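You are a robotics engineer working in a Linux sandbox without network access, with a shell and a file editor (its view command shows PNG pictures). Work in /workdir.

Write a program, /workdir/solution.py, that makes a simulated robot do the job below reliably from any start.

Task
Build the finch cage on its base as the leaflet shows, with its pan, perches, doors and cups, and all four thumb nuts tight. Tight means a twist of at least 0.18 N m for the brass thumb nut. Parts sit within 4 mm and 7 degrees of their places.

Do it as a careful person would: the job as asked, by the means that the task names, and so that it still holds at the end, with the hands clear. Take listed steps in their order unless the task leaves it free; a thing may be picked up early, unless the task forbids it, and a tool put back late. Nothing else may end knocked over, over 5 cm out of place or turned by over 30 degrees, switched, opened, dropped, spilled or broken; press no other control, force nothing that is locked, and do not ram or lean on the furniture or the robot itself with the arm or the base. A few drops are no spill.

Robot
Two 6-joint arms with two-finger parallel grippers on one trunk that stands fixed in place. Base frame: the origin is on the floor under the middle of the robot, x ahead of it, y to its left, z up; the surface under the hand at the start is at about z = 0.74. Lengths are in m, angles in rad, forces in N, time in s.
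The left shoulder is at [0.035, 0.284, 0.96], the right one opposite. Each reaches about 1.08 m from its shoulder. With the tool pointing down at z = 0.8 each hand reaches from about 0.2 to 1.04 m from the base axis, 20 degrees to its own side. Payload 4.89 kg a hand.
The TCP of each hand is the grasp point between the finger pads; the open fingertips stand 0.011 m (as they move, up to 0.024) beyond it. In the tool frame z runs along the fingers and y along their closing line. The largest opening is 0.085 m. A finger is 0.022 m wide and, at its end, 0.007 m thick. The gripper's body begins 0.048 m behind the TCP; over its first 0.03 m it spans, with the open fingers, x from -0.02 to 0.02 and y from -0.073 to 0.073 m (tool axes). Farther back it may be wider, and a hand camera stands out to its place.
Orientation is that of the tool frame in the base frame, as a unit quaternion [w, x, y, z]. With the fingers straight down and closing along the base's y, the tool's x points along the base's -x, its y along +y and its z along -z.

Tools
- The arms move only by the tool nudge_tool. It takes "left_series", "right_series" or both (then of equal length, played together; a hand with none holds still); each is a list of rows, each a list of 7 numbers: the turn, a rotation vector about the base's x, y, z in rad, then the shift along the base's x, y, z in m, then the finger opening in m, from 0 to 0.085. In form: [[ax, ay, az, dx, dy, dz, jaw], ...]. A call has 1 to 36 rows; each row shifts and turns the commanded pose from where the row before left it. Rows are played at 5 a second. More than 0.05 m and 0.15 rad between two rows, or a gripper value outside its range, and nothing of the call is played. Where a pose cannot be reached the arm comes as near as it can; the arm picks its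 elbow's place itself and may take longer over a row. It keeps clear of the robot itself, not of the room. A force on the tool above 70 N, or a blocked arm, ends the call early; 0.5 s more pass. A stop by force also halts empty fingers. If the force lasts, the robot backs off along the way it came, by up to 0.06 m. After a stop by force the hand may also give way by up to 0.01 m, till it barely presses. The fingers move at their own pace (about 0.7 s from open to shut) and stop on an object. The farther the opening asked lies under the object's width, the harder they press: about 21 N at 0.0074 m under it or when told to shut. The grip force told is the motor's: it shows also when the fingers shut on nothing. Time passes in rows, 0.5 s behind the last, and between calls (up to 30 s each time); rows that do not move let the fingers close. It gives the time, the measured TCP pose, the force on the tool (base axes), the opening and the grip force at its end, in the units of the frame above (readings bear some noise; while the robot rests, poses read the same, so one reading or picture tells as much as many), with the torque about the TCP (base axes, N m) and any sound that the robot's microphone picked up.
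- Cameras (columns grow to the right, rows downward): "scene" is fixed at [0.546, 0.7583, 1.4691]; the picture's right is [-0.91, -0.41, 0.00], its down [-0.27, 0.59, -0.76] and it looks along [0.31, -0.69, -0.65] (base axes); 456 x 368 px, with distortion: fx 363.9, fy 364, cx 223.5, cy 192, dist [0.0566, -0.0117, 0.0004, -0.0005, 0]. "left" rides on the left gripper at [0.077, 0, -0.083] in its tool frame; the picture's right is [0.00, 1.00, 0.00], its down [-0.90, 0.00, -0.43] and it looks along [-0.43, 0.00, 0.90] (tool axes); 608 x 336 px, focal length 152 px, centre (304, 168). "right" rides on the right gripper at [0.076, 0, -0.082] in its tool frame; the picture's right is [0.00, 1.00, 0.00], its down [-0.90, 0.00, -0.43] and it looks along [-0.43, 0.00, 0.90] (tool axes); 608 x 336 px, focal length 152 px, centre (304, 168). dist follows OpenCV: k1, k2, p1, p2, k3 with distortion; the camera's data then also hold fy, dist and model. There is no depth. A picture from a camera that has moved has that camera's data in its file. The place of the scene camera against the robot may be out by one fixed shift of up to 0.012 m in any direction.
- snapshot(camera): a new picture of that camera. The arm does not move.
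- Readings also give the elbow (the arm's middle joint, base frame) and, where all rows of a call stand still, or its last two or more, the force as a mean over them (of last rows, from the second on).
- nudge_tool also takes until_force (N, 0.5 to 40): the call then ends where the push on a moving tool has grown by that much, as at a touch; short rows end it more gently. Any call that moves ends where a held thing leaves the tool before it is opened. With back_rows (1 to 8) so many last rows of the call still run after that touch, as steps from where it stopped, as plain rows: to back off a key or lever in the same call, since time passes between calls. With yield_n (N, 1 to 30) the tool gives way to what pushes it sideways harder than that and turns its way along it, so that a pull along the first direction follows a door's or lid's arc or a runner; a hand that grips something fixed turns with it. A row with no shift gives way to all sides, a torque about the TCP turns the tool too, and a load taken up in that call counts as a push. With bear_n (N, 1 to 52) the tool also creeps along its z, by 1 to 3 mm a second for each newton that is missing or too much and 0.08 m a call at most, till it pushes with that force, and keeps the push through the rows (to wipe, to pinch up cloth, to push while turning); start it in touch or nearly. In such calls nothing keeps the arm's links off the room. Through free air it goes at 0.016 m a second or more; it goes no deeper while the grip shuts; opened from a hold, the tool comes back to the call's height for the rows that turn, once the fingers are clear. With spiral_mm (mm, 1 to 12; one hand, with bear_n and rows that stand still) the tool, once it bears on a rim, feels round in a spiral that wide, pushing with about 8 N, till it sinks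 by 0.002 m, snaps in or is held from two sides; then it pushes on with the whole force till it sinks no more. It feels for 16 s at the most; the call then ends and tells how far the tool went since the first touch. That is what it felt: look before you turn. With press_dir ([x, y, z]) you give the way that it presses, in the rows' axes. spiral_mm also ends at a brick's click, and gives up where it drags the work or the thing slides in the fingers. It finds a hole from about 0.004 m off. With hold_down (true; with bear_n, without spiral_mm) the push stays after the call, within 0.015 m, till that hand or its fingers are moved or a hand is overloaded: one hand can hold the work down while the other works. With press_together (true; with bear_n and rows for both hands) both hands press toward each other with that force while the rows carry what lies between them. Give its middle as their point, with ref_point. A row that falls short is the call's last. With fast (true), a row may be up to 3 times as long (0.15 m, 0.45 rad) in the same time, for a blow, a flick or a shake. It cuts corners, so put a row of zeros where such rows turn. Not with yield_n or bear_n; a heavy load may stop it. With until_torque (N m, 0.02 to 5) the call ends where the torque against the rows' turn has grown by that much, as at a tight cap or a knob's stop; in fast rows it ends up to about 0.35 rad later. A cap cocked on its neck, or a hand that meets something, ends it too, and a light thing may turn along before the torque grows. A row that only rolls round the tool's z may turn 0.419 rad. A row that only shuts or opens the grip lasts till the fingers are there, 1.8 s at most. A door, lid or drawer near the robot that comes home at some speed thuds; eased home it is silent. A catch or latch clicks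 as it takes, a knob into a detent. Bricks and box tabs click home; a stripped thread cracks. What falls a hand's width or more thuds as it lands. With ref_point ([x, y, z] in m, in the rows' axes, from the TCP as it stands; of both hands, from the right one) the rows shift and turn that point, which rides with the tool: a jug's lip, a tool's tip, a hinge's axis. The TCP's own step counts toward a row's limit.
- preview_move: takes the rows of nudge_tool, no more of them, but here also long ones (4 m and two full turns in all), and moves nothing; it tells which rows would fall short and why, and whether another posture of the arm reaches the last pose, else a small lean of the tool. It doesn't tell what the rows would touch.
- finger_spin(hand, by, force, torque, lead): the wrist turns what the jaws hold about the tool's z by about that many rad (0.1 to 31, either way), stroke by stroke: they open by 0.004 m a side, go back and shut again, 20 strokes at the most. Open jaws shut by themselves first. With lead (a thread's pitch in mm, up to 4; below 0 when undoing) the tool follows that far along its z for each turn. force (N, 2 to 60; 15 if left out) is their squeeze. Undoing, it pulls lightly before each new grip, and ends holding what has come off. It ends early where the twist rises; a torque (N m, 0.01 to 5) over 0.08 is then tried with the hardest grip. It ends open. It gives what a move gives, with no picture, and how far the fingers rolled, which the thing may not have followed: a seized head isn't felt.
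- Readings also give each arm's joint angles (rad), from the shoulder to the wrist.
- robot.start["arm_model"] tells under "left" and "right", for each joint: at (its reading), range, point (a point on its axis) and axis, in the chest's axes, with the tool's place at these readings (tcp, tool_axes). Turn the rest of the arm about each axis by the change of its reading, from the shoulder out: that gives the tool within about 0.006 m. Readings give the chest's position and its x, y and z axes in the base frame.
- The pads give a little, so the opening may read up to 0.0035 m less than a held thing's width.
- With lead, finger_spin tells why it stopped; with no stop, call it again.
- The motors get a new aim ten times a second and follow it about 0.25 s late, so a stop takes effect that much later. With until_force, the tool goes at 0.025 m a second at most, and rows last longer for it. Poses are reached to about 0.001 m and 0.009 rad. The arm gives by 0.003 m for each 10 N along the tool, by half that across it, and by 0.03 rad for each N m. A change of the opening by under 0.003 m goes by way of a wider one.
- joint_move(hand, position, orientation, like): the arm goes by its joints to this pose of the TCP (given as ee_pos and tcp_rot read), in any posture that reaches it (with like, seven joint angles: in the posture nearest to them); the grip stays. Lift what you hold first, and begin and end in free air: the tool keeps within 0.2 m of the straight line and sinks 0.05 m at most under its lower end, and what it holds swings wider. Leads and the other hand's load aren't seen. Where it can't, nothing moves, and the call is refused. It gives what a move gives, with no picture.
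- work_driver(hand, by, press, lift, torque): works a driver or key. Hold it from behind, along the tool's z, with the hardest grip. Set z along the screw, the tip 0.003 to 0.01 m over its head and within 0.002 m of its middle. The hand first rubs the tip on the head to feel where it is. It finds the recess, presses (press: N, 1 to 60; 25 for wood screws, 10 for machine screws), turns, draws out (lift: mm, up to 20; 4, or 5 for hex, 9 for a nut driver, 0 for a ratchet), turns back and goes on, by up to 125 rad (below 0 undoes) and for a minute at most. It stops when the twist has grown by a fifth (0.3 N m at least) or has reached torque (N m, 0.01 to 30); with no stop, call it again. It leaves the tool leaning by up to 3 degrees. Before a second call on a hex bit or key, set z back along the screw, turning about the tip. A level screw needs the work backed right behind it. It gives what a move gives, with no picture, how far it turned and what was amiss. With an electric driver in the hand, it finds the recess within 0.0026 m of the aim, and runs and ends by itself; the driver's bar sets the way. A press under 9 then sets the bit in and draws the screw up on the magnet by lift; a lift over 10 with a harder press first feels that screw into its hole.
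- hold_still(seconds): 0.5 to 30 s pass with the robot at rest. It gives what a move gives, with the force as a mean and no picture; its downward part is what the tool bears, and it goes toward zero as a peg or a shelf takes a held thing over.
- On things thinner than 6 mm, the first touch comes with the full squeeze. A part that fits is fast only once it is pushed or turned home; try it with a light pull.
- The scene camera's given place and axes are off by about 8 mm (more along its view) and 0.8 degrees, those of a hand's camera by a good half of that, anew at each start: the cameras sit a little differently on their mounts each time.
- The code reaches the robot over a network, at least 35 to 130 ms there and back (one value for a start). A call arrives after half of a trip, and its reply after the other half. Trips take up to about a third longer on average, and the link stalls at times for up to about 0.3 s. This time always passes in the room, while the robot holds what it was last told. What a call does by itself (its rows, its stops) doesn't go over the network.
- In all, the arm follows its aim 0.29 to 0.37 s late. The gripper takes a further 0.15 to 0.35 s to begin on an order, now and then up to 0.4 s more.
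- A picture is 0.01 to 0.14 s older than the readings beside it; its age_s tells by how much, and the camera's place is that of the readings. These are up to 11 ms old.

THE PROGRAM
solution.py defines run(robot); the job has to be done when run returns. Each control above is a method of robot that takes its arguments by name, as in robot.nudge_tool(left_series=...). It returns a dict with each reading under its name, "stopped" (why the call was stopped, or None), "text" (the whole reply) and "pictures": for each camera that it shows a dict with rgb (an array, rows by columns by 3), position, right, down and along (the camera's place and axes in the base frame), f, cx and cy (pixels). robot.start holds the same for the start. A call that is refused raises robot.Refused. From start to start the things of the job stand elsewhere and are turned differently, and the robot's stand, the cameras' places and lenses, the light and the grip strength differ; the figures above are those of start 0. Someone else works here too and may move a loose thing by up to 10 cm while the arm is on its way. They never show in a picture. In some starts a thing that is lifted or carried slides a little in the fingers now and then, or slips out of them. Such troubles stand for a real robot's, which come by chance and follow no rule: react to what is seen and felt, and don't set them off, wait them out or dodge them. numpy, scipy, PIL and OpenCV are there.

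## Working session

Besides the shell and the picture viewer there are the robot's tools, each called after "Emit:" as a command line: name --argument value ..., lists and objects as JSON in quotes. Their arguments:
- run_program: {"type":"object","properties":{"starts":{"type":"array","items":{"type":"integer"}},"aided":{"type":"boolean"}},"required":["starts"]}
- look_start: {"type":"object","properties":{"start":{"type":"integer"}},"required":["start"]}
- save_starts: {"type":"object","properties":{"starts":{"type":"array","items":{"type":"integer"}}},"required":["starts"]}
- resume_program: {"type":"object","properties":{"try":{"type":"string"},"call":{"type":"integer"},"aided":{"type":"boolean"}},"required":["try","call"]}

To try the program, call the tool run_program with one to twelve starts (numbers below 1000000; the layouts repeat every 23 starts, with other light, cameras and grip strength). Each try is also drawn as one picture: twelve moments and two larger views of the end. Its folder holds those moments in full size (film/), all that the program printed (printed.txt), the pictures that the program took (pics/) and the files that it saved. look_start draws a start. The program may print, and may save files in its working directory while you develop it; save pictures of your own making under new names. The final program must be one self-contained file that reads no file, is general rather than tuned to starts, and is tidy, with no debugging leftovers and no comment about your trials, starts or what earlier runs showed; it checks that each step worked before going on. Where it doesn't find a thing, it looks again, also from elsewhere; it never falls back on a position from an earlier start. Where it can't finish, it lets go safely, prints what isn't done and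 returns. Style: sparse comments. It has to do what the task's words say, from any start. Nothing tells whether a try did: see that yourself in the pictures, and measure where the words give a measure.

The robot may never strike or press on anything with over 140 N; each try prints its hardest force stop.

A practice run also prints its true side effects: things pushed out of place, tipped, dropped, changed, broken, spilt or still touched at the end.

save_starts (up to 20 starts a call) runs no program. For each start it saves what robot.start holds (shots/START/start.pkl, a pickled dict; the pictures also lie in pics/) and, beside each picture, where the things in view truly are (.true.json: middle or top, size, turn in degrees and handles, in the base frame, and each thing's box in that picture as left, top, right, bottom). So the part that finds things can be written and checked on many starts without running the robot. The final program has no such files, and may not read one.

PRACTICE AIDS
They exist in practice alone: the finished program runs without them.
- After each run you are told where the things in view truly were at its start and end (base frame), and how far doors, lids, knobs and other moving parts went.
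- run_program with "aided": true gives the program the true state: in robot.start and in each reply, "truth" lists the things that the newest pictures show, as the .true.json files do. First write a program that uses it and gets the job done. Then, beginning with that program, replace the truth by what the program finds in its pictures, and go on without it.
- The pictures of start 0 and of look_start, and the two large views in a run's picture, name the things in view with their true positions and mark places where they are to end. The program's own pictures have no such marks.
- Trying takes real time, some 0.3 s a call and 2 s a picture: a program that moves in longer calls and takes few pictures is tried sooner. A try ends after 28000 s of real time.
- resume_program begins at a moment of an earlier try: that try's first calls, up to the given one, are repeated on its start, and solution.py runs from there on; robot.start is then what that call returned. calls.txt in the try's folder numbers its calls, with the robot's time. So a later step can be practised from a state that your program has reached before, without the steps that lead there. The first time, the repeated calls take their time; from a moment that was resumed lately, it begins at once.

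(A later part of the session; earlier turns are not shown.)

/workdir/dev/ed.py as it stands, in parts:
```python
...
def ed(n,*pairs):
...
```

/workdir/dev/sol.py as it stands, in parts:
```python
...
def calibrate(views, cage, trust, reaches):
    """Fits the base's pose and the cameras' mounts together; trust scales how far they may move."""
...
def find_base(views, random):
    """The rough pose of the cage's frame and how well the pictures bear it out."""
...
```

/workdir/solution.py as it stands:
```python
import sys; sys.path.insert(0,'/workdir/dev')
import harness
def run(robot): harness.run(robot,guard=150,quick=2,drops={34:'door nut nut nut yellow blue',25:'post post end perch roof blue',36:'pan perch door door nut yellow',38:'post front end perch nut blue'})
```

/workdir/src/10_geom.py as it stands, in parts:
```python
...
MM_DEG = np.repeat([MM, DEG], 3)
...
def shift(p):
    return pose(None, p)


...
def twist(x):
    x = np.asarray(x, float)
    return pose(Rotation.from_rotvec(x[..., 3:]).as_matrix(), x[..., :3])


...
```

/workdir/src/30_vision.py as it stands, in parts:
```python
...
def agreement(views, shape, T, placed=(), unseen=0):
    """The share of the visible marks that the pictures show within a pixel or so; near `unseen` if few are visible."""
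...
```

```bash
cd /workdir; cat dev/off.py dev/harness.py dev/build.py dev/ed.py
```

```text
# offline helpers
import build,json,glob,os,sys,time,pickle
from sol import *
cv2.setNumThreads(1)
np.set_printoptions(precision=2,suppress=True,linewidth=200)
def loadpic(f):
    d=json.load(open(f[:-4]+'.json'));d['rgb']=cv2.imread(f)[...,::-1].copy();return d
def load(f,lens,jaw=0.085):
    d=loadpic(f);h='left' if 'left' in os.path.basename(f) else 'right'
    tool=pose(np.array([d[k] for k in ('right','down','along')]).T,d['position'])@inv(CAMERA);v=View(d,lens[h],gripper_balls(tool,jaw));v.hand=h;v.tool=tool;v.name=os.path.basename(f).split('_')[0];return v
def views(run,ids=None,mount=None,lens=None,jaw=0.085):
    if lens is None:
        lens={h:Lens() for h in SIDES}
        for h in SIDES:
            if mount: lens[h].mount=mount[h]
    fs=[f for f in sorted(glob.glob(f'/workdir/runs/{run}/pics/*.png'),key=lambda f:(int(os.path.basename(f).split('_')[0]),f)) if 'scene' not in f and (ids is None or int(os.path.basename(f).split('_')[0]) in ids)]
    return [load(f,lens,jaw) for f in fs]
def draw(v,items,s=3,placed=(),crop=None,gain=1,pad=15):
    im=cv2.resize(v.rgb[...,::-1],None,fx=s,fy=s,interpolation=cv2.INTER_CUBIC);U=[]
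    if gain!=1: im=(255*(im/255.)**(1/gain)).astype(np.uint8)
    for k,(sh,T) in enumerate(items):
        m=shown(v,sh,T,placed)
        if not len(m):continue
        uv=trace(v,m,inv(v.T)@T)[0];U.append(uv)
        for u in uv: cv2.circle(im,tuple(((u+.5)*s*4-2).round().astype(int).tolist()),4,[(0,255,0),(255,0,255),(255,255,0)][k%3],-1,cv2.LINE_AA,2)
    if crop=='auto':
        if not U: return im[:10,:10]
        U=np.vstack(U);crop=[*np.maximum(U.min(0)-pad,0),*(U.max(0)+pad)]
    if crop is not None: x0,y0,x1,y1=[int(c*s) for c in crop];im=im[y0:y1,x0:x1]
    im=im[::-1,::-1].copy();cv2.putText(im,str(getattr(v,'name','')),(3,14),0,0.5,(0,255,255),1);return im
def save(rows,f='/tmp/a.png'):
    def pad(i,h,w): return cv2.copyMakeBorder(i,0,h-i.shape[0],0,w-i.shape[1],0)
    rows=[np.hstack([pad(i,max(j.shape[0] for j in r),i.shape[1]+4) for i in r]) for r in rows]
    cv2.imwrite(f,np.vstack([pad(r,r.shape[0]+4,max(j.shape[1] for j in rows)) for r in rows]))
def flow(ims,f='/tmp/a.png',W=1850):
    rows=[[]]
    for i in ims:
        if rows[-1] and sum(j.shape[1] for j in rows[-1])+i.shape[1]>W: rows.append([])
        rows[-1].append(i)
    save(rows,f)
def rect(v,T,r1,r2,s=5,g=10,gain=1,ax=(X,Y)):
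    a,b=np.meshgrid(np.arange(r1[0],r1[1],1/s),np.arange(r2[1],r2[0],-1/s))
    uv=v.project(carry(T,(a[...,None]*ax[0]+b[...,None]*ax[1])*MM)).astype(np.float32);im=cv2.remap(v.rgb[...,::-1],uv[...,0],uv[...,1],cv2.INTER_CUBIC)
    im=(255*(im/255.)**(1/gain)).astype(np.uint8)
    for x in range(int(np.ceil(r1[0]/g))*g,r1[1],g):
        U=int((x-r1[0])*s)
        if x%(2*g)==0 or s*g>45:cv2.putText(im,str(x),(U-10,12),0,0.4,(0,255,0),1)
        for y in range(int(np.ceil(r2[0]/g))*g,r2[1],g):
            V=int((r2[1]-y)*s);cv2.drawMarker(im,(U,V),(0,255,0),cv2.MARKER_CROSS,4);cv2.putText(im,str(y),(0,V+4),0,0.4,(0,255,0),1)
    return im
def trueC(n):
    c=[x for x in truth(n) if 'pan' in x['name']][0]['centre']; return np.array([c[0]+.165,c[1],.752])
def truth(n):
    import alltruth; return alltruth.truth(n%23)
def prep(run,n=None):
    V=views(run,ids=range(66 if int(run[:3])>=15 else 999))[:n+2*(int(run[:3])>=15)]; f=f'/tmp/cal_{run}.pkl'
    if os.path.exists(f):
        C,M=pickle.load(open(f,'rb'))
        for v in V: v.lens.mount=M[v.hand]
    else:
        C,s=find_base(V[2:6] if int(run[:3])>=15 else V[:4],np.random.default_rng(0)); C=calibrate(V,C,.6,(5,3,2)); C=calibrate(V,C,.3,(2,1.5))
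        pickle.dump((C,{v.hand:v.lens.mount for v in V}),open(f,'wb'))
    learn_board_colour(V,C); return V,C
def calls(run):
    fs=[f for f in sorted(glob.glob(f'/workdir/runs/{run}/pics/*.png'),key=lambda f:int(os.path.basename(f).split('_')[0])) if not os.path.basename(f).startswith('000')]
    cs=[int(l.split()[0]) for l in open(f'/workdir/runs/{run}/calls.txt') if 'snapshot' in l]
    return dict(zip(cs[-len(fs):],fs))
def ckstate(run,call=None):
    ck=pickle.load(open(f'/workdir/runs/{run}/ck.pkl','rb')); k=max(c for c in ck if call is None or c<=call or c==min(ck)); d=ck[k][1]
    L={}
    for h,v in zip(SIDES,d['hands']): L[h]=Lens(); L[h].mount,L[h].board=v[1],v[2]
    return d['cage'],L,d
def records(run):
    f=open(f'/workdir/runs/{run}/meas.pkl','rb'); R=[]
    while 1:
        try: R.append(pickle.load(f))
        except EOFError: return R
KINDS=[k for k,n in KIT.items() for _ in range(n)]
def boxmid(kind,T):
    B=kind.shape.boxes; return carry(T,((B[:,:3]-B[:,3:6]).min(0)+(B[:,:3]+B[:,3:6]).max(0))[None]/2)[0]
def true_mid(kind,T,truth):
    D=[np.array(t['centre']) for t in truth if kind.name.split()[0] in t['name'].split() and t.get('centre')]
    return min(D,key=lambda c:norm(c-boxmid(kind,T))) if D else np.full(3,np.nan)
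def boxes(v,im,B,T,s,col=(0,255,255)):
    sg=grid((-1,1),(-1,1),(-1,1))
    for b in B:
        P=carry(T,b[:3]+sg*b[3:6])
        if carry(inv(v.T),P)[:,2].min()<.02 or b[3:6].max()>.1: continue
        U=(v.size-1-v.project(P)+.5)*s
        for i in range(8):
            for j in range(i):
                if (sg[i]!=sg[j]).sum()==1: cv2.line(im,tuple(U[i].astype(int).tolist()),tuple(U[j].astype(int).tolist()),col,1,cv2.LINE_AA)
    return im
def recviews(run,m,c=None):
    c=c or calls(run); L={}
    for h,v in zip(SIDES,m['state']['hands']): L[h]=Lens(); L[h].mount,L[h].board=v[1],v[2]
    V=[]
    for k,b in m['views']: v=load(c[k],L); v.balls=b; v.name=k; V.append(v)
    return V
def recplaced(m):
    d=m['state']; C=d['cage']; held=[h[3] for h in d['hands']]
    return [(FIXTURE.boxes,C),(LEAFLET.boxes,C@LEAFLET_POSE)]+[(k.shape.boxes,p['T']) for i,(k,p) in enumerate(zip(KINDS,d['parts'])) if p['T'] is not None and i not in held]
def drawq(v,sh,T,P=(),s=5,pad=12):
    im=cv2.resize(v.rgb[...,::-1],None,fx=s,fy=s,interpolation=cv2.INTER_CUBIC); m=shown(v,sh,T,P)
    if not len(m): return im[:9,:9]
    uv,_,w,st=peaks(v,m,inv(v.T)@T,2); q=(st*np.exp(-.5*(w/.7)**2)).max(1)
    for u,a in zip(uv,q): cv2.circle(im,tuple(((u+.5)*s*4-2).round().astype(int).tolist()),8,(0,255,0) if a>.55 else (0,255,255) if a>.3 else (0,0,255),-1,cv2.LINE_AA,2)
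    x0,y0,x1,y1=[int(c*s) for c in [*np.maximum(uv.min(0)-pad,0),*(uv.max(0)+pad)]]; return im[y0:y1,x0:x1][::-1,::-1].copy()
# development wrapper: logging, checkpoints, resume
import build,sol,pickle,glob,time,os,traceback
from sol import *
cv2.setNumThreads(1)
F=None; NOW=[0.0]; CALLS=[0]; QUIET=False
def fmt(a):
    if isinstance(a,(float,np.floating)): return f'{a:.2f}'
    if isinstance(a,np.ndarray): return fmt(float(a)) if a.ndim==0 else '['+' '.join(f'{v:.1f}' for v in a.ravel())+']'
    return str(a)
def log(*a): print(f'{CALLS[0]}',*map(fmt,a),file=F,flush=True)
def log_move(s,h,path,rep,opt):
    if QUIET: return
    C=s.cage if s.cage is not None else np.eye(4)
    extra=[l[:160] for l in rep.get('text','').split('\n') if l and not l.startswith(('hardest','left_','right_','chest','time_s','left joints','right joints','stopped'))]
    st=rep['stopped']; st='' if not st else 'F!' if 'force on the tool changed' in st else 'T!' if 'torque grew' in st else 'STOP '+st[15:100]
    log('  mv',f"{NOW[0]:.0f}s",h.name[0],len(path)-1,''.join(k[0]+k[-5:][0]+str(v) for k,v in opt.items() if k!='yield_n'),at(inv(C)@h.T)*1e3,'e',(at(h.T)-at(path[-1]))*1e3,apart(h.T,path[-1])[1]/DEG,'F',h.force,f'w{h.width*1e3:.1f}',st,*['NOTE '+e for e in extra])
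    if h.held and TRUTH:
        D=[t for t in TRUTH if h.held.kind.name.split()[0] in t['name'].split() and t.get('centre')]; m=boxmid(h.held.kind,h.T@h.grip)
        if D:
            c=carry(inv(h.T),np.array([min(D,key=lambda t:norm(m-t['centre']))['centre']]))[0]*1e3; k=(id(h.held),h.name)
            if INH.get('k')==k and 2.2<norm(c-INH['c'])<40: log('MOVED in hand',c-INH['c'],'down is',-h.T[2,:3]); INH['c']=c
            if INH.get('k')!=k and norm(carry(h.T,c[None]*MM)[0]-m)<.02 and len(path)>3: INH.update(k=k,c=c)
    if h.held and not INH.get('f') : INH['f']=1; log('gripforce',rep[h.name+'_gripper_force'])
TRUTH=[]; INH={}
def boxmid(kind,T):
    B=kind.shape.boxes; return carry(T,((B[:,:3]-B[:,3:6]).min(0)+(B[:,:3]+B[:,3:6]).max(0))[None]/2)[0]
def err(kind,T):
    D=[boxmid(kind,T)-t['centre'] for t in TRUTH if kind.name.split()[0] in t['name'].split() and t.get('centre')]
    return 'E'+str((min(D,key=norm)*1e3).round().astype(int).tolist()) if D else ''
def show_slip(pivot,T,U):
    D=inv(pivot)@U@inv(T)@pivot; return fmt(np.r_[at(D)*1e3,rotvec(D)/DEG])
def log_measure(s,h,views):
    if not QUIET: pickle.dump(dict(call=CALLS[0],hand=h.name,T=h.T,width=h.width,views=[(v.call,v.balls) for v in views],state=state(s),truth=list(TRUTH)),open('meas.pkl','ab'))
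_snap=Rig.snap
def snap(s,h):
    v=_snap(s,h); v.call=CALLS[0]; return v
Rig.snap=snap
def show(s,kind,score,T): return '-' if T is None else f"{score:.2f}{(kind.centre(inv(s.cage)@T)*1e3).round().astype(int).tolist()}t{np.arccos(min(1,T[2,2]))/DEG:.0f}{err(kind,T)}".replace(' ','')
def show_grip(s,g,T): return f"at{fmt(at(g['held'])*1e3)} z{fmt(g['held'][:3,2])} skew{apart(g['tool'],g['held'])[1]/DEG:.0f} open{g['opening']*1e3:.0f} world z{fmt((T@g['tool'])[:3,2])} x{fmt((T@g['tool'])[:3,0])}"
class Enough(BaseException): pass
UNTIL=[None]; LIMIT=[1e9]; DONE=[-1]; GUARD=[130]
def state(b):
    P=b.parts; ix=lambda p: None if p is None else P.index(p)
    return dict(calls=CALLS[0],cage=b.cage,parts=[{k:v for k,v in vars(p).items() if k!='kind'} for p in P],seats=[(ix(s.part),s.done,s.proud) for s in b.seats],
        hands=[(h.jaw,h.lens.mount,h.lens.board,ix(h.held),h.grip,h.hold,h.anchor) for h in b.hands])
def restore(b,d):
    P=b.parts; b.cage=d['cage']; b.unseen=[]; CALLS[0]=d['calls']
    for p,v in zip(P,d['parts']): vars(p).update(v)
    for s,(i,done,proud) in zip(b.seats,d['seats']): s.part=None if i is None else P[i]; s.done=done; s.proud=proud
    for h,v in zip(b.hands,d['hands']): h.jaw,h.lens.mount,h.lens.board,i,h.grip,h.hold,h.anchor=v; h.held=None if i is None else P[i]
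CK={}
def key(b): return (round(NOW[0],1),*np.r_[at(b.hands[0].T),at(b.hands[1].T)].round(3))
def checkpoint(b,seats):
    log('==',seats[0].name,f'{NOW[0]:.0f}s cpu{time.process_time():.0f}',time.strftime('%H:%M'))
    if not QUIET:
        CK[CALLS[0]]=(key(b),state(b)); pickle.dump(CK,open('ck.pkl','wb'))
    if sum(s.done for s in b.seats)>DONE[0] and not QUIET: DONE[0]=sum(s.done for s in b.seats); LIMIT[0]=CALLS[0]+GUARD[0]+90*(seats[0].kind is NUT)
    if UNTIL[0] and UNTIL[0] in seats[0].name: raise Enough
for n in ('log','log_measure','show_slip','log_move','show','show_grip','checkpoint'): setattr(sol,n,globals()[n])
class Spy:
    def __init__(s,r): s.r=r; s.start=dict(r.start); s.Refused=r.Refused
    def __getattr__(s,n):
        def call(**kw):
            CALLS[0]+=1; rep=getattr(s.r,n)(**kw); NOW[0]=rep.get('time_s',NOW[0])
            if CALLS[0]>LIMIT[0]: log('GUARD'); raise Enough
            if rep.get('truth'): TRUTH[:]=rep['truth']; print(CALLS[0],[(t['name'],t.get('centre'),t.get('yaw'),t.get('tilt')) for t in rep['truth']],file=open('truth.txt','a'))
            return rep
        return call
def shorten(b,quick):
    tighten,play=b.tighten,b.play
    def short(seat):
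        if quick==1 and sum(s.done for s in b.seats if s.thread)==3: return tighten(seat)
        n=[0]
        def p(*a,**k):
            r=play(*a,**k)
            if k.get('fast') and k.get('until_torque'): n[0]+=1; return n[0]>1
            return r
        b.play=p; b.twist_tight=lambda *a: True
        try: tighten(seat)
        finally: del b.play,b.twist_tight
        seat.proud=.0052; seat.part.T=b.target(seat); return True
    b.tighten=short
def butter(b,names):
    # practice only: opens the fingers during a carry, to exercise the recovery
    names=list(names); play=b.play; r=np.random.default_rng(len(os.getcwd())+int(os.getcwd().split('start')[-1]))
    def p(h,path,jaws=None,**k):
        n=[n for n in names if h.held and n in h.held.kind.name and not h.other.held and not k and jaws is not None and len(path)>6]
        if not n or getattr(h.held,'dropped',0): return play(h,path,jaws,**k)
        names.remove(n[0]); h.held.dropped=1; i=int(r.uniform(.15,.6)*len(path)); j=h.jaw; LIMIT[0]+=80
        log('DROP',n[0],i,len(path)); play(h,path[:i+2],[j]*i+[h.width+.012]*2)
        return play(h,[h.T],j)
    b.play=p
def onward(b):
    for step in list(b.steps):
        b.steps=[step]
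        try: b.build()
        except (Trouble,Enough) as t:
            log('GIVEUP',t); LIMIT[0]=CALLS[0]+GUARD[0]
            if step[0].kind in (POST,BACK,FRONT,ROOF) or UNTIL[0] and UNTIL[0] in step[0].name: raise
            b.withdraw()
def run(robot,until=None,resume=None,then=None,guard=130,quick=False,drops=None):
    global F
    F=open('log.txt','w'); UNTIL[0]=until; GUARD[0]=guard; robot=Spy(robot)
    if resume and 'left_ee_pos' not in robot.start: robot.start=robot.hold_still(seconds=0.5); extra=1
    else: extra=0
    b=Builder(robot)
    if quick: shorten(b,quick)
    if drops: butter(b,drops[int(os.getcwd().split('start')[-1])].split()); then=then or onward
    try:
        try:
            if resume: restore(b,pickle.load(open(f'/workdir/runs/{resume[0]}/ck.pkl','rb'))[resume[1]][1]); CALLS[0]+=extra
            else: b.survey()
            if then: then(b)
            else: b.build()
        except Trouble as t: log('GIVEUP',t)
        b.withdraw()
    except Enough: pass
    except Exception: log('CRASH',traceback.format_exc())
    import resource
    log('END',f'{NOW[0]:.0f}s cpu{time.process_time():.0f} mem{resource.getrusage(0).ru_maxrss//1024}','missing',[s.name for s in b.seats if not s.done][:2])
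import glob,sys,os,re
os.environ.setdefault('OMP_NUM_THREADS','1');os.environ.setdefault('OPENBLAS_NUM_THREADS','1')
src=''.join(open(f).read() for f in sorted(glob.glob('/workdir/src/[0-9]*.py')))
if src!=open('/workdir/dev/sol.py').read():
    open(f'/workdir/dev/sol.{os.getpid()}','w').write(src); os.replace(f'/workdir/dev/sol.{os.getpid()}','/workdir/dev/sol.py')
if __name__=='__main__' and 'final' in sys.argv:
    open('/workdir/solution.py','w').write(''.join(l for l in src.splitlines(True) if not l.rstrip().endswith('#D')))
if __name__=='__main__' and 'dev' in sys.argv:
    open('/workdir/solution.py','w').write("import sys; sys.path.insert(0,'/workdir/dev')\nimport harness\ndef run(robot): harness.run(robot,"+' '.join(sys.argv[2:])+")\n")
import glob
def ed(n,*pairs):
    f=glob.glob(f'/workdir/src/{n}_*.py')[0]; s=open(f).read()
    for p in pairs:
        if len(p)==2:
            assert s.count(p[0])>=1,('missing',p[0][:60]); assert s.count(p[0])==1,('many',p[0][:60]); s=s.replace(p[0],p[1])
        else:
            a=s.index(p[0]); b=s.index(p[1],a+1) if p[1] else len(s); s=s[:a]+p[2]+s[b:]
    open(f,'w').write(s)
```

```bash
cd /workdir; cat src/50_rig.py; sed -n '/^class Lens/,$p' src/30_vision.py
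```

```text
# ---------------------------------------------------------------- moving

OPEN, AJAR = 0.085, 0.06
ROW_STEP, ROW_SWING = 0.046, 0.14
MARGIN = 0.018
REST = shift((0.62, 0.38, 1.06)) @ leaning(15)
TRUNK = np.array([[0, 0, 0.9, 0.18, 0.22, 0.9, 0]])


class Trouble(Exception):
    pass


class Hand:
    def __init__(self, name):
        self.name, self.side = name, SIDES[name]
        self.rest = mirrored(REST, self.side)
        self.jaw, self.lens = OPEN, Lens()
        self.other = None
        self.held = self.hold = None  # the part and the grip with which it was taken
        self.grip = self.anchor = None  # its pose in the tool frame: as last seen, and as taken

    def read(self, reply):
        w, x, y, z = reply[self.name + "_tcp_rot"]
        self.T = pose(Rotation.from_quat([x, y, z, w]).as_matrix(), reply[self.name + "_ee_pos"])
        self.width = float(np.clip(reply[self.name + "_width"], 0, OPEN))
        self.force = np.array(reply[self.name + "_force"], float)
        self.torque = np.array(reply[self.name + "_ft_torque"], float)

    def body(self, T, jaws):
        return np.concatenate([gripper_balls(T, jaws), arm_balls(self.side, T)], -2)

    def balls(self, T, jaw=None):
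        """The arm, the gripper and its load at these poses."""
        body = self.body(T, self.width if jaw is None else jaw)
        return np.concatenate([body, moved_balls(T @ self.grip, self.held.kind.balls)], -2) if self.held else body

    def strain(self, T, reserve=1):
        """How near the arm is to its limits at these poses; infinite beyond them."""
        q, spare, joints = solve_arm(self.side, T)
        to_limit = np.minimum(q - JOINT_LOW, JOINT_HIGH - q).min(-1)
        forearm = ARM_MIX[:7] @ joints
        tool = carry(T, np.array([[0, 0, 0], [0, 0, -0.09], [0.06, 0, -0.09], [0, 0, -0.18]]))
        folded = norm(forearm[..., None, :] - tool[..., None, :, :]).min((-1, -2)) < 0.11 + 0.01 * reserve
        cost = 0.004 / np.maximum(spare, 0.004) + 0.04 / (np.maximum(to_limit, 0) + 0.04)
        return np.where((spare > 0.001 + 0.006 * reserve) & (to_limit > 0.025 * reserve) & ~folded, cost, np.inf)

    def effort(self, stages, world, reserve=1):
        """The cost of passing through stages of (poses, openings); infinite where the hand does not fit."""
        cost, room = self.strain(stages[0][0], reserve), np.full(stages[0][0].shape[:-2], 0.03)
        for poses, _ in stages[1:]:
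            live = np.isfinite(cost)
            cost[live] = np.maximum(cost[live], self.strain(poses[live], reserve))
        for poses, jaws in stages:
            live = np.isfinite(cost) & (room > 0)
            if live.any():
                balls = self.body(poses[live], np.broadcast_to(jaws, live.shape)[live])
                room[live] = np.minimum(room[live], spare_room(world.gaps(balls), reserve))
        return np.where(room > 0, cost + 0.004 / np.maximum(room, 0.001), np.inf)


def paced(path):
    """Picks rows from a finely divided path, starting and ending gently."""
    dist, angle = apart(path[:-1], path[1:])
    progress = np.r_[0, np.cumsum(np.maximum(dist / ROW_STEP, angle / ROW_SWING))]
    n = int(np.ceil(progress[-1] + 1))
    speed = np.minimum(1, 0.5 + np.minimum(np.arange(n), np.arange(n)[::-1]))
    rows = []
    for i in np.interp(np.cumsum(speed) / speed.sum() * progress[-1], progress, np.arange(len(path))):
        k = min(int(i), len(path) - 2)
        A, B = path[k], path[k + 1]
        rows.append(pose((turn((i - k) * rotvec(B @ inv(A))) @ A)[:3, :3], at(A) + (i - k) * (at(B) - at(A))))
    return np.array(rows)


def route(hand, goal, jaw, world, random, margin=MARGIN):
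    """Rows that take the hand to the goal through free air, or None."""
    ends = np.array([hand.T, goal])

    def leg(A, B):
        a, b = solve_arm(hand.side, np.array([A, B]))[0]
        count = 3 + int(abs(a - b) @ (0.9, 0.9, 0.6, 0.4, 0.4, 0.15) / 0.025)
        return np.array([A, *tool_pose(hand.side, np.linspace(a, b, count)[1:-1]), B])

    near_ends = hand.balls(ends, jaw)
    at_ends = world.gaps(near_ends, margin)

    def clear(poses):
        balls = hand.balls(poses, jaw)
        moved = norm(balls[:, None, :, :3] - near_ends[:, :, :3])
        least = np.minimum(0.7 * at_ends, at_ends - 0.001).min(1)[:, None]
        needed = np.minimum((least + 0.16 * moved).min(1), margin)
        return np.isfinite(hand.strain(poses, 0)) & (world.gaps(balls, margin) >= needed).all(1)

    direct = leg(*ends)
    if clear(direct[1:]).all():
        return paced(direct)
    anchors = direct[[0, len(direct) // 2, -1]]
    stops = [shift(up * Z) @ backed(anchors, back) for up, back in grid((0, 0.04, 0.1, 0.18), (0, 0.04, 0.1))[1:]]
    strays = shift(random.uniform((-0.2, -0.12, 0), (0.03, 0.12, 0.22), (12, 1, 3))) @ anchors
    stops = np.concatenate([*stops, *strays, [hand.rest, shift(0.1 * Z) @ hand.rest]])
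    stops = np.concatenate([ends, stops[clear(stops)]])
    joints = solve_arm(hand.side, stops)[0]
    cost = cdist(at(stops), at(stops)) + 0.15 * cdist(joints, joints) + 0.03
    legs = {}
    for _ in range(400):
        after = dijkstra(cost, indices=1, return_predecessors=True)[1]
        if after[0] < 0:
            break
        chain = [0]
        while chain[-1] != 1:
            chain.append(after[chain[-1]])
        for a, b in itertools.pairwise(chain):
            if (a, b) not in legs:
                legs[a, b] = leg(stops[a], stops[b])
                if not clear(legs[a, b][1:]).all():
                    cost[a, b] = cost[b, a] = np.inf
                    break
        else:
            return np.concatenate([paced(legs[pair]) for pair in itertools.pairwise(chain)])
    return route(hand, goal, jaw, world, random, MARGIN / 2) if margin == MARGIN else None


def viewpoints(hand, points, eyes, world):
    """The worth and the tool pose of looks at these points that add to the looks from eyes, best first."""
    centre = (points.min(0) + points.max(0)) / 2
    heading, dip, far, roll = grid(range(-160, 161, 20), (15, 30, 45, 60, 80), (1, 1.25, 1.55, 2), (0, -60, 60)).T
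    aim = leaning(90 - dip, heading) @ rot(Z, roll)
    sight, distance = aim[:, :3, 2], far * max(0.125, 1.6 * norm(points - centre).max())
    places = centre - sight * distance[:, None]
    tools = shift(places) @ aim @ rot(Y, 7) @ shift(-at(CAMERA))
    face = np.sqrt(((sight @ np.linalg.inv(np.cov(points.T) + 0.012**2 * np.eye(3))) * sight).sum(1))
    travel = abs(solve_arm(hand.side, tools)[0] - solve_arm(hand.side, hand.T)[0]).max(1)
    worth = face / face.max() * np.where(dip < 20, 0.7, 1) / far / (1 + 0.2 * travel + 0.3 * hand.strain(tools))
    for eye in eyes:
        worth *= np.clip(norm(np.cross(sight, unit(centre - eye))) / 0.85, 0.05, 1)
    ways = []
    for batch in np.array_split(np.argsort(-worth), 32):
        if worth[batch[0]] > max([way[0] for way in ways], default=0):
            gaps = [world.gaps(hand.body(tools[batch], jaw)).min(1) for jaw in (hand.width, AJAR)]
            for k in batch[np.minimum(*gaps) > MARGIN + 0.002]:
                ways.append((worth[k] * (1 - world.hide(places[k], points).mean()) ** 2, tools[k]))
    return sorted([way for way in ways if way[0] > 0], key=lambda way: -way[0])


class Rig:
    """The two arms and their cameras among the things that they have to keep clear of."""

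    def __init__(self, robot):
        self.robot = robot
        self.hands = left, right = Hand("left"), Hand("right")
        left.other, right.other = right, left
        self.cage = None
        self.unseen = [(np.array([[1, 0, 0.7, 0.45, 0.9, 0.2, 0]]), np.eye(4))]  # where unfound things may stand
        self.parts = [Part(kind) for kind, count in KIT.items() for _ in range(count)]
        self.random = np.random.default_rng(0)
        for hand in self.hands:
            hand.read(robot.start)

    def placed(self, *without):
        skip = [*without, *(hand.held for hand in self.hands)]
        fixed = [] if self.cage is None else [(FIXTURE.boxes, self.cage), (LEAFLET.boxes, self.cage @ LEAFLET_POSE)]
        return fixed + [(p.kind.shape.boxes, p.T) for p in self.parts if p.T is not None and p not in skip]

    def world(self, hand, *without, other_at=None):
        other = hand.other
        placed = [(TRUNK, np.eye(4)), *self.unseen, *self.placed(*without)]
        return Solids(placed, other.balls(other.T if other_at is None else other_at))

    def play(self, hand, path, jaws=None, **options):
        """Takes the hand through these poses, one a row. Tells whether it stopped early."""
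        path = np.array([hand.T, *path])
        jaws = np.clip(np.broadcast_to(hand.jaw if jaws is None else jaws, len(path) - 1), 0, OPEN)
        series = np.c_[rotvec(path[1:] @ inv(path[:-1])), np.diff(at(path), axis=0), jaws].round(7)
        hand.jaw = float(jaws[-1])
        for rows in np.array_split(series, -(-len(series) // 36)):
            try:
                reply = self.robot.nudge_tool(**{hand.name + "_series": rows.tolist()}, **options)
            except self.robot.Refused as refusal:
                raise Trouble(f"a move was refused ({refusal})") from refusal
            for each in self.hands:
                each.read(reply)
            if reply["stopped"]:
                break
        log_move(self, hand, path, reply, options)  #D
        for each in self.hands:
            if each.held and not feels_like(each.width, each.hold["width"]):
                part, each.held = each.held, None
                part.T, part.fell_from = None, part.kind.centre(each.T @ each.grip)
                raise Trouble(f"the {part.kind.name} slipped out of the fingers")
        return bool(reply["stopped"])

    def travel(self, hand, goal, jaw=None):
        """Moves through free air if there is a way, with the narrower of the two openings meanwhile."""
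        jaw = hand.jaw if jaw is None else jaw
        rows = route(hand, goal, hand.width if hand.held else min(jaw, hand.jaw), self.world(hand), self.random)
        if rows is None:
            return False
        rows = [hand.T] * int(jaw < hand.jaw) + [*rows, rows[-1]]
        stopped = self.play(hand, rows, [min(jaw, hand.jaw)] * (len(rows) - 1) + [jaw])
        dist, angle = apart(hand.T, goal)
        if stopped or dist > 0.01 or angle > 0.06:
            raise Trouble(f"the {hand.name} hand was held up on its way")
        return True

    def go(self, hand, goal, jaw=None):
        if not self.travel(hand, goal, jaw):
            if hand.other.held or not (self.travel(hand.other, hand.other.rest) and self.travel(hand, goal, jaw)):
                raise Trouble(f"the {hand.name} hand has no free way")

    def park(self, hand):
        if apart(hand.T, hand.rest)[0] > 0.012:
            self.go(hand, hand.rest)

    def slide(self, hand, goal, step=0.02, **options):
        """Moves in a line, as far as the arm reaches."""
        path = between(hand.T, goal, step, 0.08)
        return self.play(hand, path[:max(1, np.cumprod(np.isfinite(hand.strain(path, 0))).sum())], **options)

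    def feel(self, hand, goal, force, step=0.003):
        """Moves in a line till something is touched. Tells whether it was."""
        return self.slide(hand, goal, step, until_force=force, yield_n=30)

    def set_jaw(self, hand, jaw):
        self.play(hand, [hand.T], jaw)

    def snap(self, hand):
        picture = self.robot.snapshot(camera=hand.name)["pictures"][hand.name]
        return View(picture, hand.lens, np.vstack([h.body(h.T, h.width) for h in self.hands]))

    def aim(self, hand, points, eyes=(), other_at=None):
        """Sends the hand to look at the points. Tells whether it found a place to do so."""
        ways = viewpoints(hand, points, eyes, self.world(hand, other_at=other_at))
        return any(self.travel(hand, tool, AJAR) for _, tool in ways[:6:2])

    def look(self, points, count):
        side = np.sign(carry(inv(self.cage), points)[:, 1].mean() + self.cage[1, 3] / 2 + 1e-6)
        views = []
        for hand in sorted(self.hands, key=lambda hand: hand.side != side):
            if len(views) < count:
                self.park(hand.other)
            while len(views) < count and self.aim(hand, points, [at(view.T) for view in views]):
                views.append(self.snap(hand))
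        return views


def feels_like(opening, width):
    return opening > max(width - 0.005, 0.2 * width)
class Lens:
    """What is learnt about a hand camera: how it sits on its mount and how it shows the board."""

    def __init__(self):
        self.mount, self.board = np.eye(4), np.zeros(3)


def evenly_sharp(image):
    """Brings the pictures of soft and of crisp cameras to about the same sharpness."""
    grey = image.mean(2)
    fine, coarse = (np.hypot(*np.gradient(g)) for g in (grey, cv2.GaussianBlur(grey, (0, 0), 1.5)))
    strong = coarse >= np.quantile(coarse, 0.99)
    gain = np.clip(8 * (2 * coarse[strong].mean() / (fine[strong].mean() + 1e-6) - 1), -0.3, 2.6)
    image = image + float(gain) * (image - cv2.GaussianBlur(image, (0, 0), 0.9))
    return np.maximum(cv2.GaussianBlur(image, (0, 0), 0.5), -10)


def halved(maps):
    maps = np.maximum(maps[..., :-1:2], maps[..., 1::2])
    return np.maximum(maps[..., :-1:2, :], maps[..., 1::2, :])


class View:
    """One picture of a hand camera, with the robot's balls that may hide things in it."""

    def __init__(self, picture, lens, balls):
        self.lens = lens
        axes = Rotation.from_matrix(np.array([picture[k] for k in ("right", "down", "along")]).T)
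        self.given = pose(axes.as_matrix(), picture["position"])
        self.balls = balls[carry(inv(self.given), balls[:, :3])[:, 2] > 0]
        self.f, self.centre = picture["f"], np.array([picture["cx"], picture["cy"]]) - 0.5
        self.rgb = np.asarray(picture["rgb"])
        self.size = np.array(self.rgb.shape[1::-1])
        self.tones = np.log(evenly_sharp(self.rgb.astype(np.float32)) + 40) @ TONES.T
        self.maps = {}

    @property
    def T(self):
        return self.given @ self.lens.mount

    def pixels(self, local):
        return self.centre + self.f * local[..., :2] / np.maximum(local[..., 2:], 1e-3)

    def project(self, points):
        return self.pixels(carry(inv(self.T), points))

    def rays(self, uv):
        uv = np.asarray(uv, float)
        return unit(np.concatenate([(uv - self.centre) / self.f, np.ones_like(uv[..., :1])], -1)) @ self.T[:3, :3].T

    def inside(self, uv, border=3):
        return ((uv > border) & (uv < self.size - 1 - border)).all(-1)

    def sees(self, points, solids=None):
        eye = at(self.T)
        seen = self.inside(self.project(points))
        seen[seen] = ~behind_balls(eye, points[seen], self.balls)
        if solids and seen.any():
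            seen[seen] = ~solids.hide(eye, points[seen])
        return seen

    def sample(self, image, uv):
        uv = uv.astype(np.float32)
        return cv2.remap(image, uv[..., 0], uv[..., 1], cv2.INTER_CUBIC, borderMode=cv2.BORDER_REPLICATE)

    def clear(self):
        """Where the robot does not cover the picture, in cells of 4 pixels."""
        cells = np.stack(np.meshgrid(*map(np.arange, self.size // 4)), -1) * 4 + 1.5
        seen = self.sees(at(self.T) + self.rays(cells.reshape(-1, 2))).reshape(cells.shape[:2])
        return cv2.morphologyEx(seen.astype(np.uint8), cv2.MORPH_OPEN, np.ones((3, 3)))

    def lines(self):
        """How much of an edge (0) or a wire (1) lies in each cell of 2 pixels, for each direction."""
        maps = []
        taps = grid(range(-4, 5), range(-4, 5)).reshape(9, 9, 2)[..., ::-1]
        for angle in np.arange(BINS) * np.pi / BINS:
            n = np.array([np.cos(angle), np.sin(angle)])
            u, v = taps @ n, taps @ [-n[1], n[0]]
            kernel = u * np.exp(-u**2 / (2 * 0.6**2) - v**2 / (2 * 1.8**2))
            slope = cv2.filter2D(self.tones, -1, (kernel / (kernel * u).sum()).astype(np.float32))
            a, b = (cv2.warpAffine(slope, np.c_[np.eye(2), s * n], self.size.tolist()) for s in both(1.1))
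            power = np.maximum(np.array([slope * slope, -a * b]) @ np.ones(3, np.float32), 0)
            maps.append(halved((255 * power / (power + CONTRAST**2)).astype(np.uint8)))
        return np.stack(maps, 1)

    def evidence(self, cell):
        """Blurred lines in cells of so many pixels, less the clutter around them."""
        if cell not in self.maps:
            maps = self.lines
            while maps.shape[-1] * cell > self.size[0]:
                maps = halved(maps)
            maps = np.array([[cv2.GaussianBlur(m, (0, 0), 0.6) for m in group] for group in maps], np.float32)
            clutter = np.array([cv2.GaussianBlur(m, (0, 0), 2) for m in maps.mean(1)])
            maps = ((maps - 0.6 * clutter[:, None]) / 2.01).astype(np.int8).reshape(2 * BINS, *maps.shape[2:])
            clear = cv2.resize(self.clear, maps.shape[:0:-1], interpolation=cv2.INTER_NEAREST)
            maps[:, np.pad(clear[1:-1, 1:-1], 1) == 0] = UNSEEN
            self.maps[cell] = maps
        return self.maps[cell]

    def cue(self, name):
        """How much each pixel looks like mesh, or like a colour set against the board's own."""
        if name not in self.maps:
            if name == "mesh":
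                wires = np.array([cv2.GaussianBlur(m, (0, 0), 2.5) for m in self.lines[WIRE]])
                crossing = np.max([np.minimum(wires, np.roll(wires, k, 0)).max(0) for k in (4, 5, 6)], 0)
                value = cv2.resize(crossing, self.size.tolist()) / 70 - 0.1
            else:
                weights, low, high = COLOURS[name]
                value = ((self.tones - self.lens.board) @ weights - low) / (high - low)
            self.maps[name] = (255 * np.clip(value, 0, 1)).astype(np.uint8)
        return self.maps[name]


def trace(view, marks, T):
    """Where marks fall in the picture if T takes them to the camera's frame: pixels, normals,
    half widths and whether they face the camera."""
    R = np.swapaxes(T[..., :3, :3], -1, -2)
    points, along = carry(T, marks[:, :3]), marks[:, 3:6] @ R
    side = np.cross(along, unit(points))
    facing = (((marks[:, 6:9] @ R) * points).sum(-1) <= 0) | (((marks[:, 9:12] @ R) * points).sum(-1) <= 0)
    facing &= (norm(side) > 0.25) & (points[..., 2] > 0.015)
    side = unit(side)
    uv, flank = view.pixels(points), view.pixels(points + side * marks[:, 13:14])
    normal = unit(side[..., :2])
    width = abs(((flank - uv) * normal).sum(-1))
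    return np.where(marks[:, 12:13] == FLANK, flank, uv), normal, width, facing


def shown(view, shape, T, placed=()):
    """The marks of a shape at T that this view can show."""
    points = carry(T, shape.marks[:, :3])
    points = points + unit(at(view.T) - points) * abs(shape.marks[:, 13:14]) * 2
    to_eye = unit(at(inv(T) @ view.T) - shape.marks[:, :3])
    slant = np.minimum(*((shape.marks[:, k:k + 3] * to_eye).sum(1) for k in (6, 9)))
    seen = trace(view, shape.marks, inv(view.T) @ T)[3] & ~((0 < slant) & (slant < GRAZING))
    seen[seen] = view.sees(points[seen], Solids([(shape.boxes, T), *placed]))
    return shape.marks[seen]


def profiles(view, marks, T, offsets):
    """How much each mark looks like itself at these pixel offsets across it."""
    uv, normal, width, _ = trace(view, marks, T)
    wire = np.isin(marks[:, 12:13], (WIRE, GROOVE))

    def slope(extra, aside):
        middle = uv + aside * normal[:, ::-1] * (1, -1)
        a, b = (view.sample(view.tones, middle[:, None] + normal[:, None] * (offsets + extra + s)[..., None])
                for s in both(0.5))
        return b - a

    half = np.hypot(width, 0.8)[:, None] * wire
    a, b, c, d = (slope(extra, aside) for extra in both(half) for aside in both(1.2))
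    crosswise = np.minimum(*(np.where(wire, -1, 1) * (p * q).sum(-1) for p, q in ((a, d), (b, c))))
    flanks = np.sqrt(np.maximum((a * b).sum(-1), 0) * np.maximum((c * d).sum(-1), 0))
    response = np.sqrt(np.maximum(crosswise, np.clip(width[:, None] - 1, 0, 0.5) * flanks))
    dark = ((a + b)[..., 0] < 0) & ((c + d)[..., 0] > 0)
    return uv, normal, response * (dark | (marks[:, 12:13] != GROOVE))


def peaks(view, marks, T, reach, keep=4):
    """The best few places across each mark: their offsets and strengths (0 to 1)."""
    offsets = np.arange(-reach - 0.5, reach + 0.75, 0.5)
    uv, normal, curve = profiles(view, marks, T, offsets)
    before, mid, after = curve[:, :-2], curve[:, 1:-1], curve[:, 2:]
    where = offsets[1:-1] + np.clip(0.25 * (after - before) / (2 * mid - before - after + 1e-9), -0.3, 0.3)
    strength = np.where((mid > before) & (mid >= after), mid, 0)
    best = np.argsort(-strength, 1)[:, :keep]
    strength = np.take_along_axis(strength, best, 1)
    strength = strength**2 / (strength**2 + CONTRAST**2) * np.sqrt(strength / (strength[:, :1] + 1e-9))
    return uv, normal, np.take_along_axis(where, best, 1), strength


def align(sights, slack, reaches):
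    """Fits parameters, each expected within its slack of zero, so that marks lie on what the
    pictures show. A sight is (view, function from parameters to marks and their camera-frame pose)."""
    x = np.zeros(len(slack))
    for reach in reaches if sights else ():
        rows = []
        for view, model in sights:
            marks, T = model(x * slack)
            uv, normal, where, strength = peaks(view, marks, T, reach)
            moves = [((trace(view, *model((x + step) * slack))[0] - uv) * normal).sum(1) / 0.01
                     for step in 0.01 * np.eye(len(x))]
            rows.append((np.array(moves).T, where, strength, marks[:, 14]))
        J, where, strength, weight = (np.concatenate(column) for column in zip(*rows))
        dx = np.zeros(len(x))
        for sigma in np.geomspace(0.55 * reach, max(0.2 * reach, 0.35), 10):
            odds = strength * np.exp(-0.5 * ((where - (J @ dx)[:, None]) / sigma) ** 2)
            total = odds.sum(1) + 1e-9
            w = weight * total / (total + 0.25) / (2 * sigma) ** 2
            information = (J.T * w) @ J + np.eye(len(x))
            dx = np.linalg.solve(information, (J.T * w) @ ((odds * where).sum(1) / total) - x)
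        x = x + dx
    return x * slack


def agreement(views, shape, T, placed=(), unseen=0):
    """The share of the visible marks that the pictures show within a pixel or so; near `unseen` if few are visible."""
    found = total = 0
    for view in views:
        marks = shown(view, shape, T, placed)
        if len(marks):
            _, _, where, strength = peaks(view, marks, inv(view.T) @ T, 2)
            found += marks[:, 14] @ (strength * np.exp(-0.5 * (where / 0.7) ** 2)).max(1)
            total += marks[:, 14].sum()
    lacking = max(0.25 * shape.marks[:, 14].sum() - total, 0)
    return (found + unseen * lacking) / (total + lacking)


def refine(views, shape, T, slack, reaches, placed, pivot):
    """Improves the pose T. Slack is in mm and degrees along the axes of the pose pivot."""
    rest = inv(pivot) @ T
    sights = []
    for view in views:
        marks, lead = shown(view, shape, T, placed), inv(view.T) @ pivot
        if len(marks):
            sights.append((view, lambda x, marks=marks, lead=lead: (marks, lead @ twist(x) @ rest)))
    return pivot @ twist(align(sights, np.array(slack) * MM_DEG, reaches)) @ rest


def likeness(views, marks, poses, cell):
    """A quick score for many poses at once."""
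    if len(poses) > 1000:
        return np.concatenate([likeness(views, marks, poses[i:i + 1000], cell) for i in range(0, len(poses), 1000)])
    marks = marks.astype(np.float32)
    points, along, n1, n2 = (marks[:, k:k + 3].T for k in (0, 3, 6, 9))
    layer, flank = np.int32(BINS) * np.isin(marks[:, 12], (WIRE, GROOVE)), marks[:, 13] * (marks[:, 12] == FLANK)
    found = total = 0
    for view in views:
        maps, f, centre = view.evidence(cell), view.f / cell, ((view.centre + 0.5) / cell).tolist()
        T = inv(view.T) @ poses
        eye, T = at(inv(T)).astype(np.float32), T.astype(np.float32)
        x, y, z = (T[:, k, :3] @ points + T[:, k, 3:] for k in range(3))
        dx, dy, dz = (T[:, k, :3] @ along for k in range(3))
        nx, ny = y * dz - z * dy, z * dx - x * dz
        if flank.any():
            out = flank / (np.sqrt(nx * nx + ny * ny) + 1e-9)
            x, y = x + out * nx, y + out * ny
        scale = float(f) / np.maximum(z, 1e-3)
        u = np.clip(x * scale + centre[0], 0, maps.shape[2] - 1).astype(np.int32)
        v = np.clip(y * scale + centre[1], 0, maps.shape[1] - 1).astype(np.int32)
        direction = (np.arctan2(ny, nx) * (BINS / np.pi) + (BINS + 0.5)).astype(np.int32) % BINS
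        value = maps.take(((layer + direction) * maps.shape[1] + v) * maps.shape[2] + u)
        facing = (eye @ n1 >= (points * n1).sum(0)) | (eye @ n2 >= (points * n2).sum(0))
        seen = facing & (value != UNSEEN)
        found = found + (seen * value) @ marks[:, 14]
        total = total + 0.6 * (seen @ marks[:, 14]) + 0.4 * (facing @ marks[:, 14])
    return found / np.maximum(total, 1) / 127


def climb(judge, poses, middle, jitter, random, cells, keep):
    """Lets the most promising poses wander to where judge(poses, cell) likes them better. Jitter
    is the first step in mm and degrees along the world's axes. Gives poses and scores, best first."""
    scores = judge(poses, cells[0])
    for k, cell in enumerate(cells):
        poses = poses[np.argsort(-scores)[:20 * keep]]
        crowding = np.tril(cdist(*[at(poses @ middle)] * 2) < 0.02, -1).sum(1)
        poses = poses[crowding < max(2, 0.4 * keep * 0.7**k)][:max(4, int(keep * 0.7**k))]
        steps = random.normal(size=(len(poses) * 40, 6)) * jitter * MM_DEG * 0.7**k
        steps[::40] = 0
        poses = np.repeat(poses, 40, 0)
        poses = about(at(poses @ middle), twist(steps)) @ poses
        scores = judge(poses, cell)
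        best = scores.reshape(-1, 40).argmax(1) + np.arange(0, len(poses), 40)
        poses, scores = poses[best], scores[best]
    order = np.argsort(-scores)
    return poses[order], scores[order]


def vote(views, cue, points, solids=None):
    """The mean of a cue over the pictures of each point, near pictures counting most."""
    found = total = np.zeros(points.shape[:-1])
    for view in views:
        uv = view.project(points)
        u, v = np.moveaxis(np.clip(uv + 0.5, 0, view.size - 1).astype(int), -1, 0)
        weight = view.clear[v // 4, u // 4] * view.inside(uv) * (0.3 / np.maximum(norm(points - at(view.T)), 0.2)) ** 4
        if solids:
            weight[weight > 0] *= ~solids.hide(at(view.T), points[weight > 0])
        found, total = found + weight * view.cue(cue)[v, u] / 255, total + weight
    return found / (total + 0.15)
```

```bash
cd /workdir/dev; python3 - <<'E'
from ed import ed
ed(45,('def learn_board_colour(','''def calibrate_afresh(views, cage, random):
    """Calibrates each camera from several first guesses, as one may lock on a wrong edge, then both together."""
    cages = []
    for lens in dict.fromkeys(view.lens for view in views):
        own, trials = [view for view in views if view.lens is lens], []
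        for mount in (lens.mount, np.eye(4), *twist(random.normal(size=(8, 6)) * (5, 5, 8, 0.4, 0.4, 0.4) * MM_DEG)):
            lens.mount = mount
            T = calibrate(own, shift(random.normal(0, 0.002, 3)) @ cage, 1, (10, 7, 5, 3, 2))
            trials.append((agreement(own, FIXTURE, T), T, lens.mount))
        score, T, lens.mount = max(trials, key=lambda trial: trial[0])
        cages.append((score, T))
    cage = max(cages, key=lambda trial: trial[0])[1]
    return calibrate(views, calibrate(views, cage, 0.6, (4, 3, 2)), 0.3, (2, 1.5))


def learn_board_colour('''))
ed(60,('''        if agreement(views, FIXTURE, calibrate(views, cage, 0.6, (5, 3, 2))) < SURE:
            cage, _ = find_base(views, self.random)
        self.cage = calibrate(views, calibrate(views, cage, 0.6, (3, 2)), 0.3, (2, 1.5))
''','''        self.cage = calibrate_afresh(views, cage, self.random)
        if agreement(views, FIXTURE, self.cage) < CERTAIN:
            self.cage = calibrate_afresh(views, find_base(views, self.random)[0], self.random)
'''))
E
cat stock.py; grep -n "def twist" -A8 ../src/10_geom.py
```

```text
# run take_stock offline on survey pictures; compare with truth; save layouts to dev/layouts.pkl
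from off import *
import harness,re
harness.F=open('/dev/null','w')
class R0:
    start=pickle.load(open('/workdir/shots/0/start.pkl','rb')); Refused=RuntimeError
KEY={'pan':'pan','post':'post','front':'front','back':'back','perch':'perch','roof':'roof','door':'door','end':'end','yellow cup':'yellow','blue cup':'blue'}
def boxmid(kind,T):
    B=kind.shape.boxes; return carry(T,((B[:,:3]-B[:,3:6]).min(0)+(B[:,:3]+B[:,3:6]).max(0))[None]/2)[0]
if __name__=='__main__':
  for run in sys.argv[1:]:
    n=int(run.split('start')[1])%23; V,C=prep(run,26); b=Builder(R0); b.cage=C; b.unseen=[]; t=time.time(); b.take_stock(V,KIT); out=[]
    for p in b.parts:
        if p.T is None: out.append('NO '+p.kind.name); continue
        if p.kind.name in KEY:
            d,tt=min((norm(boxmid(p.kind,p.T)-x['centre']),x['tilt']) for x in truth(n) if KEY[p.kind.name] in x['name'].split())
            tilt=np.arccos(min(1,p.T[2,2]))/DEG
            if d>.003 or (abs(tilt-tt)>3 and p.kind is not PERCH): out.append(f'{p.kind.name} off {d*1e3:.0f} t{tilt:.0f}/{tt}')
    print(run,f'{time.time()-t:.0f}s',(at(C)-trueC(n))*1e3,rotvec(C)*1e3,out,flush=True)
    os.makedirs('layouts',exist_ok=True); pickle.dump((C,[p.T for p in b.parts]),open(f'layouts/{n}.pkl','wb'))
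56:def twist(x):
57-    x = np.asarray(x, float)
58-    return pose(Rotation.from_rotvec(x[..., 3:]).as_matrix(), x[..., :3])
59-
60-
61-def rotvec(T):
62-    return Rotation.from_matrix(T[..., :3, :3]).as_rotvec()
63-
64-
```

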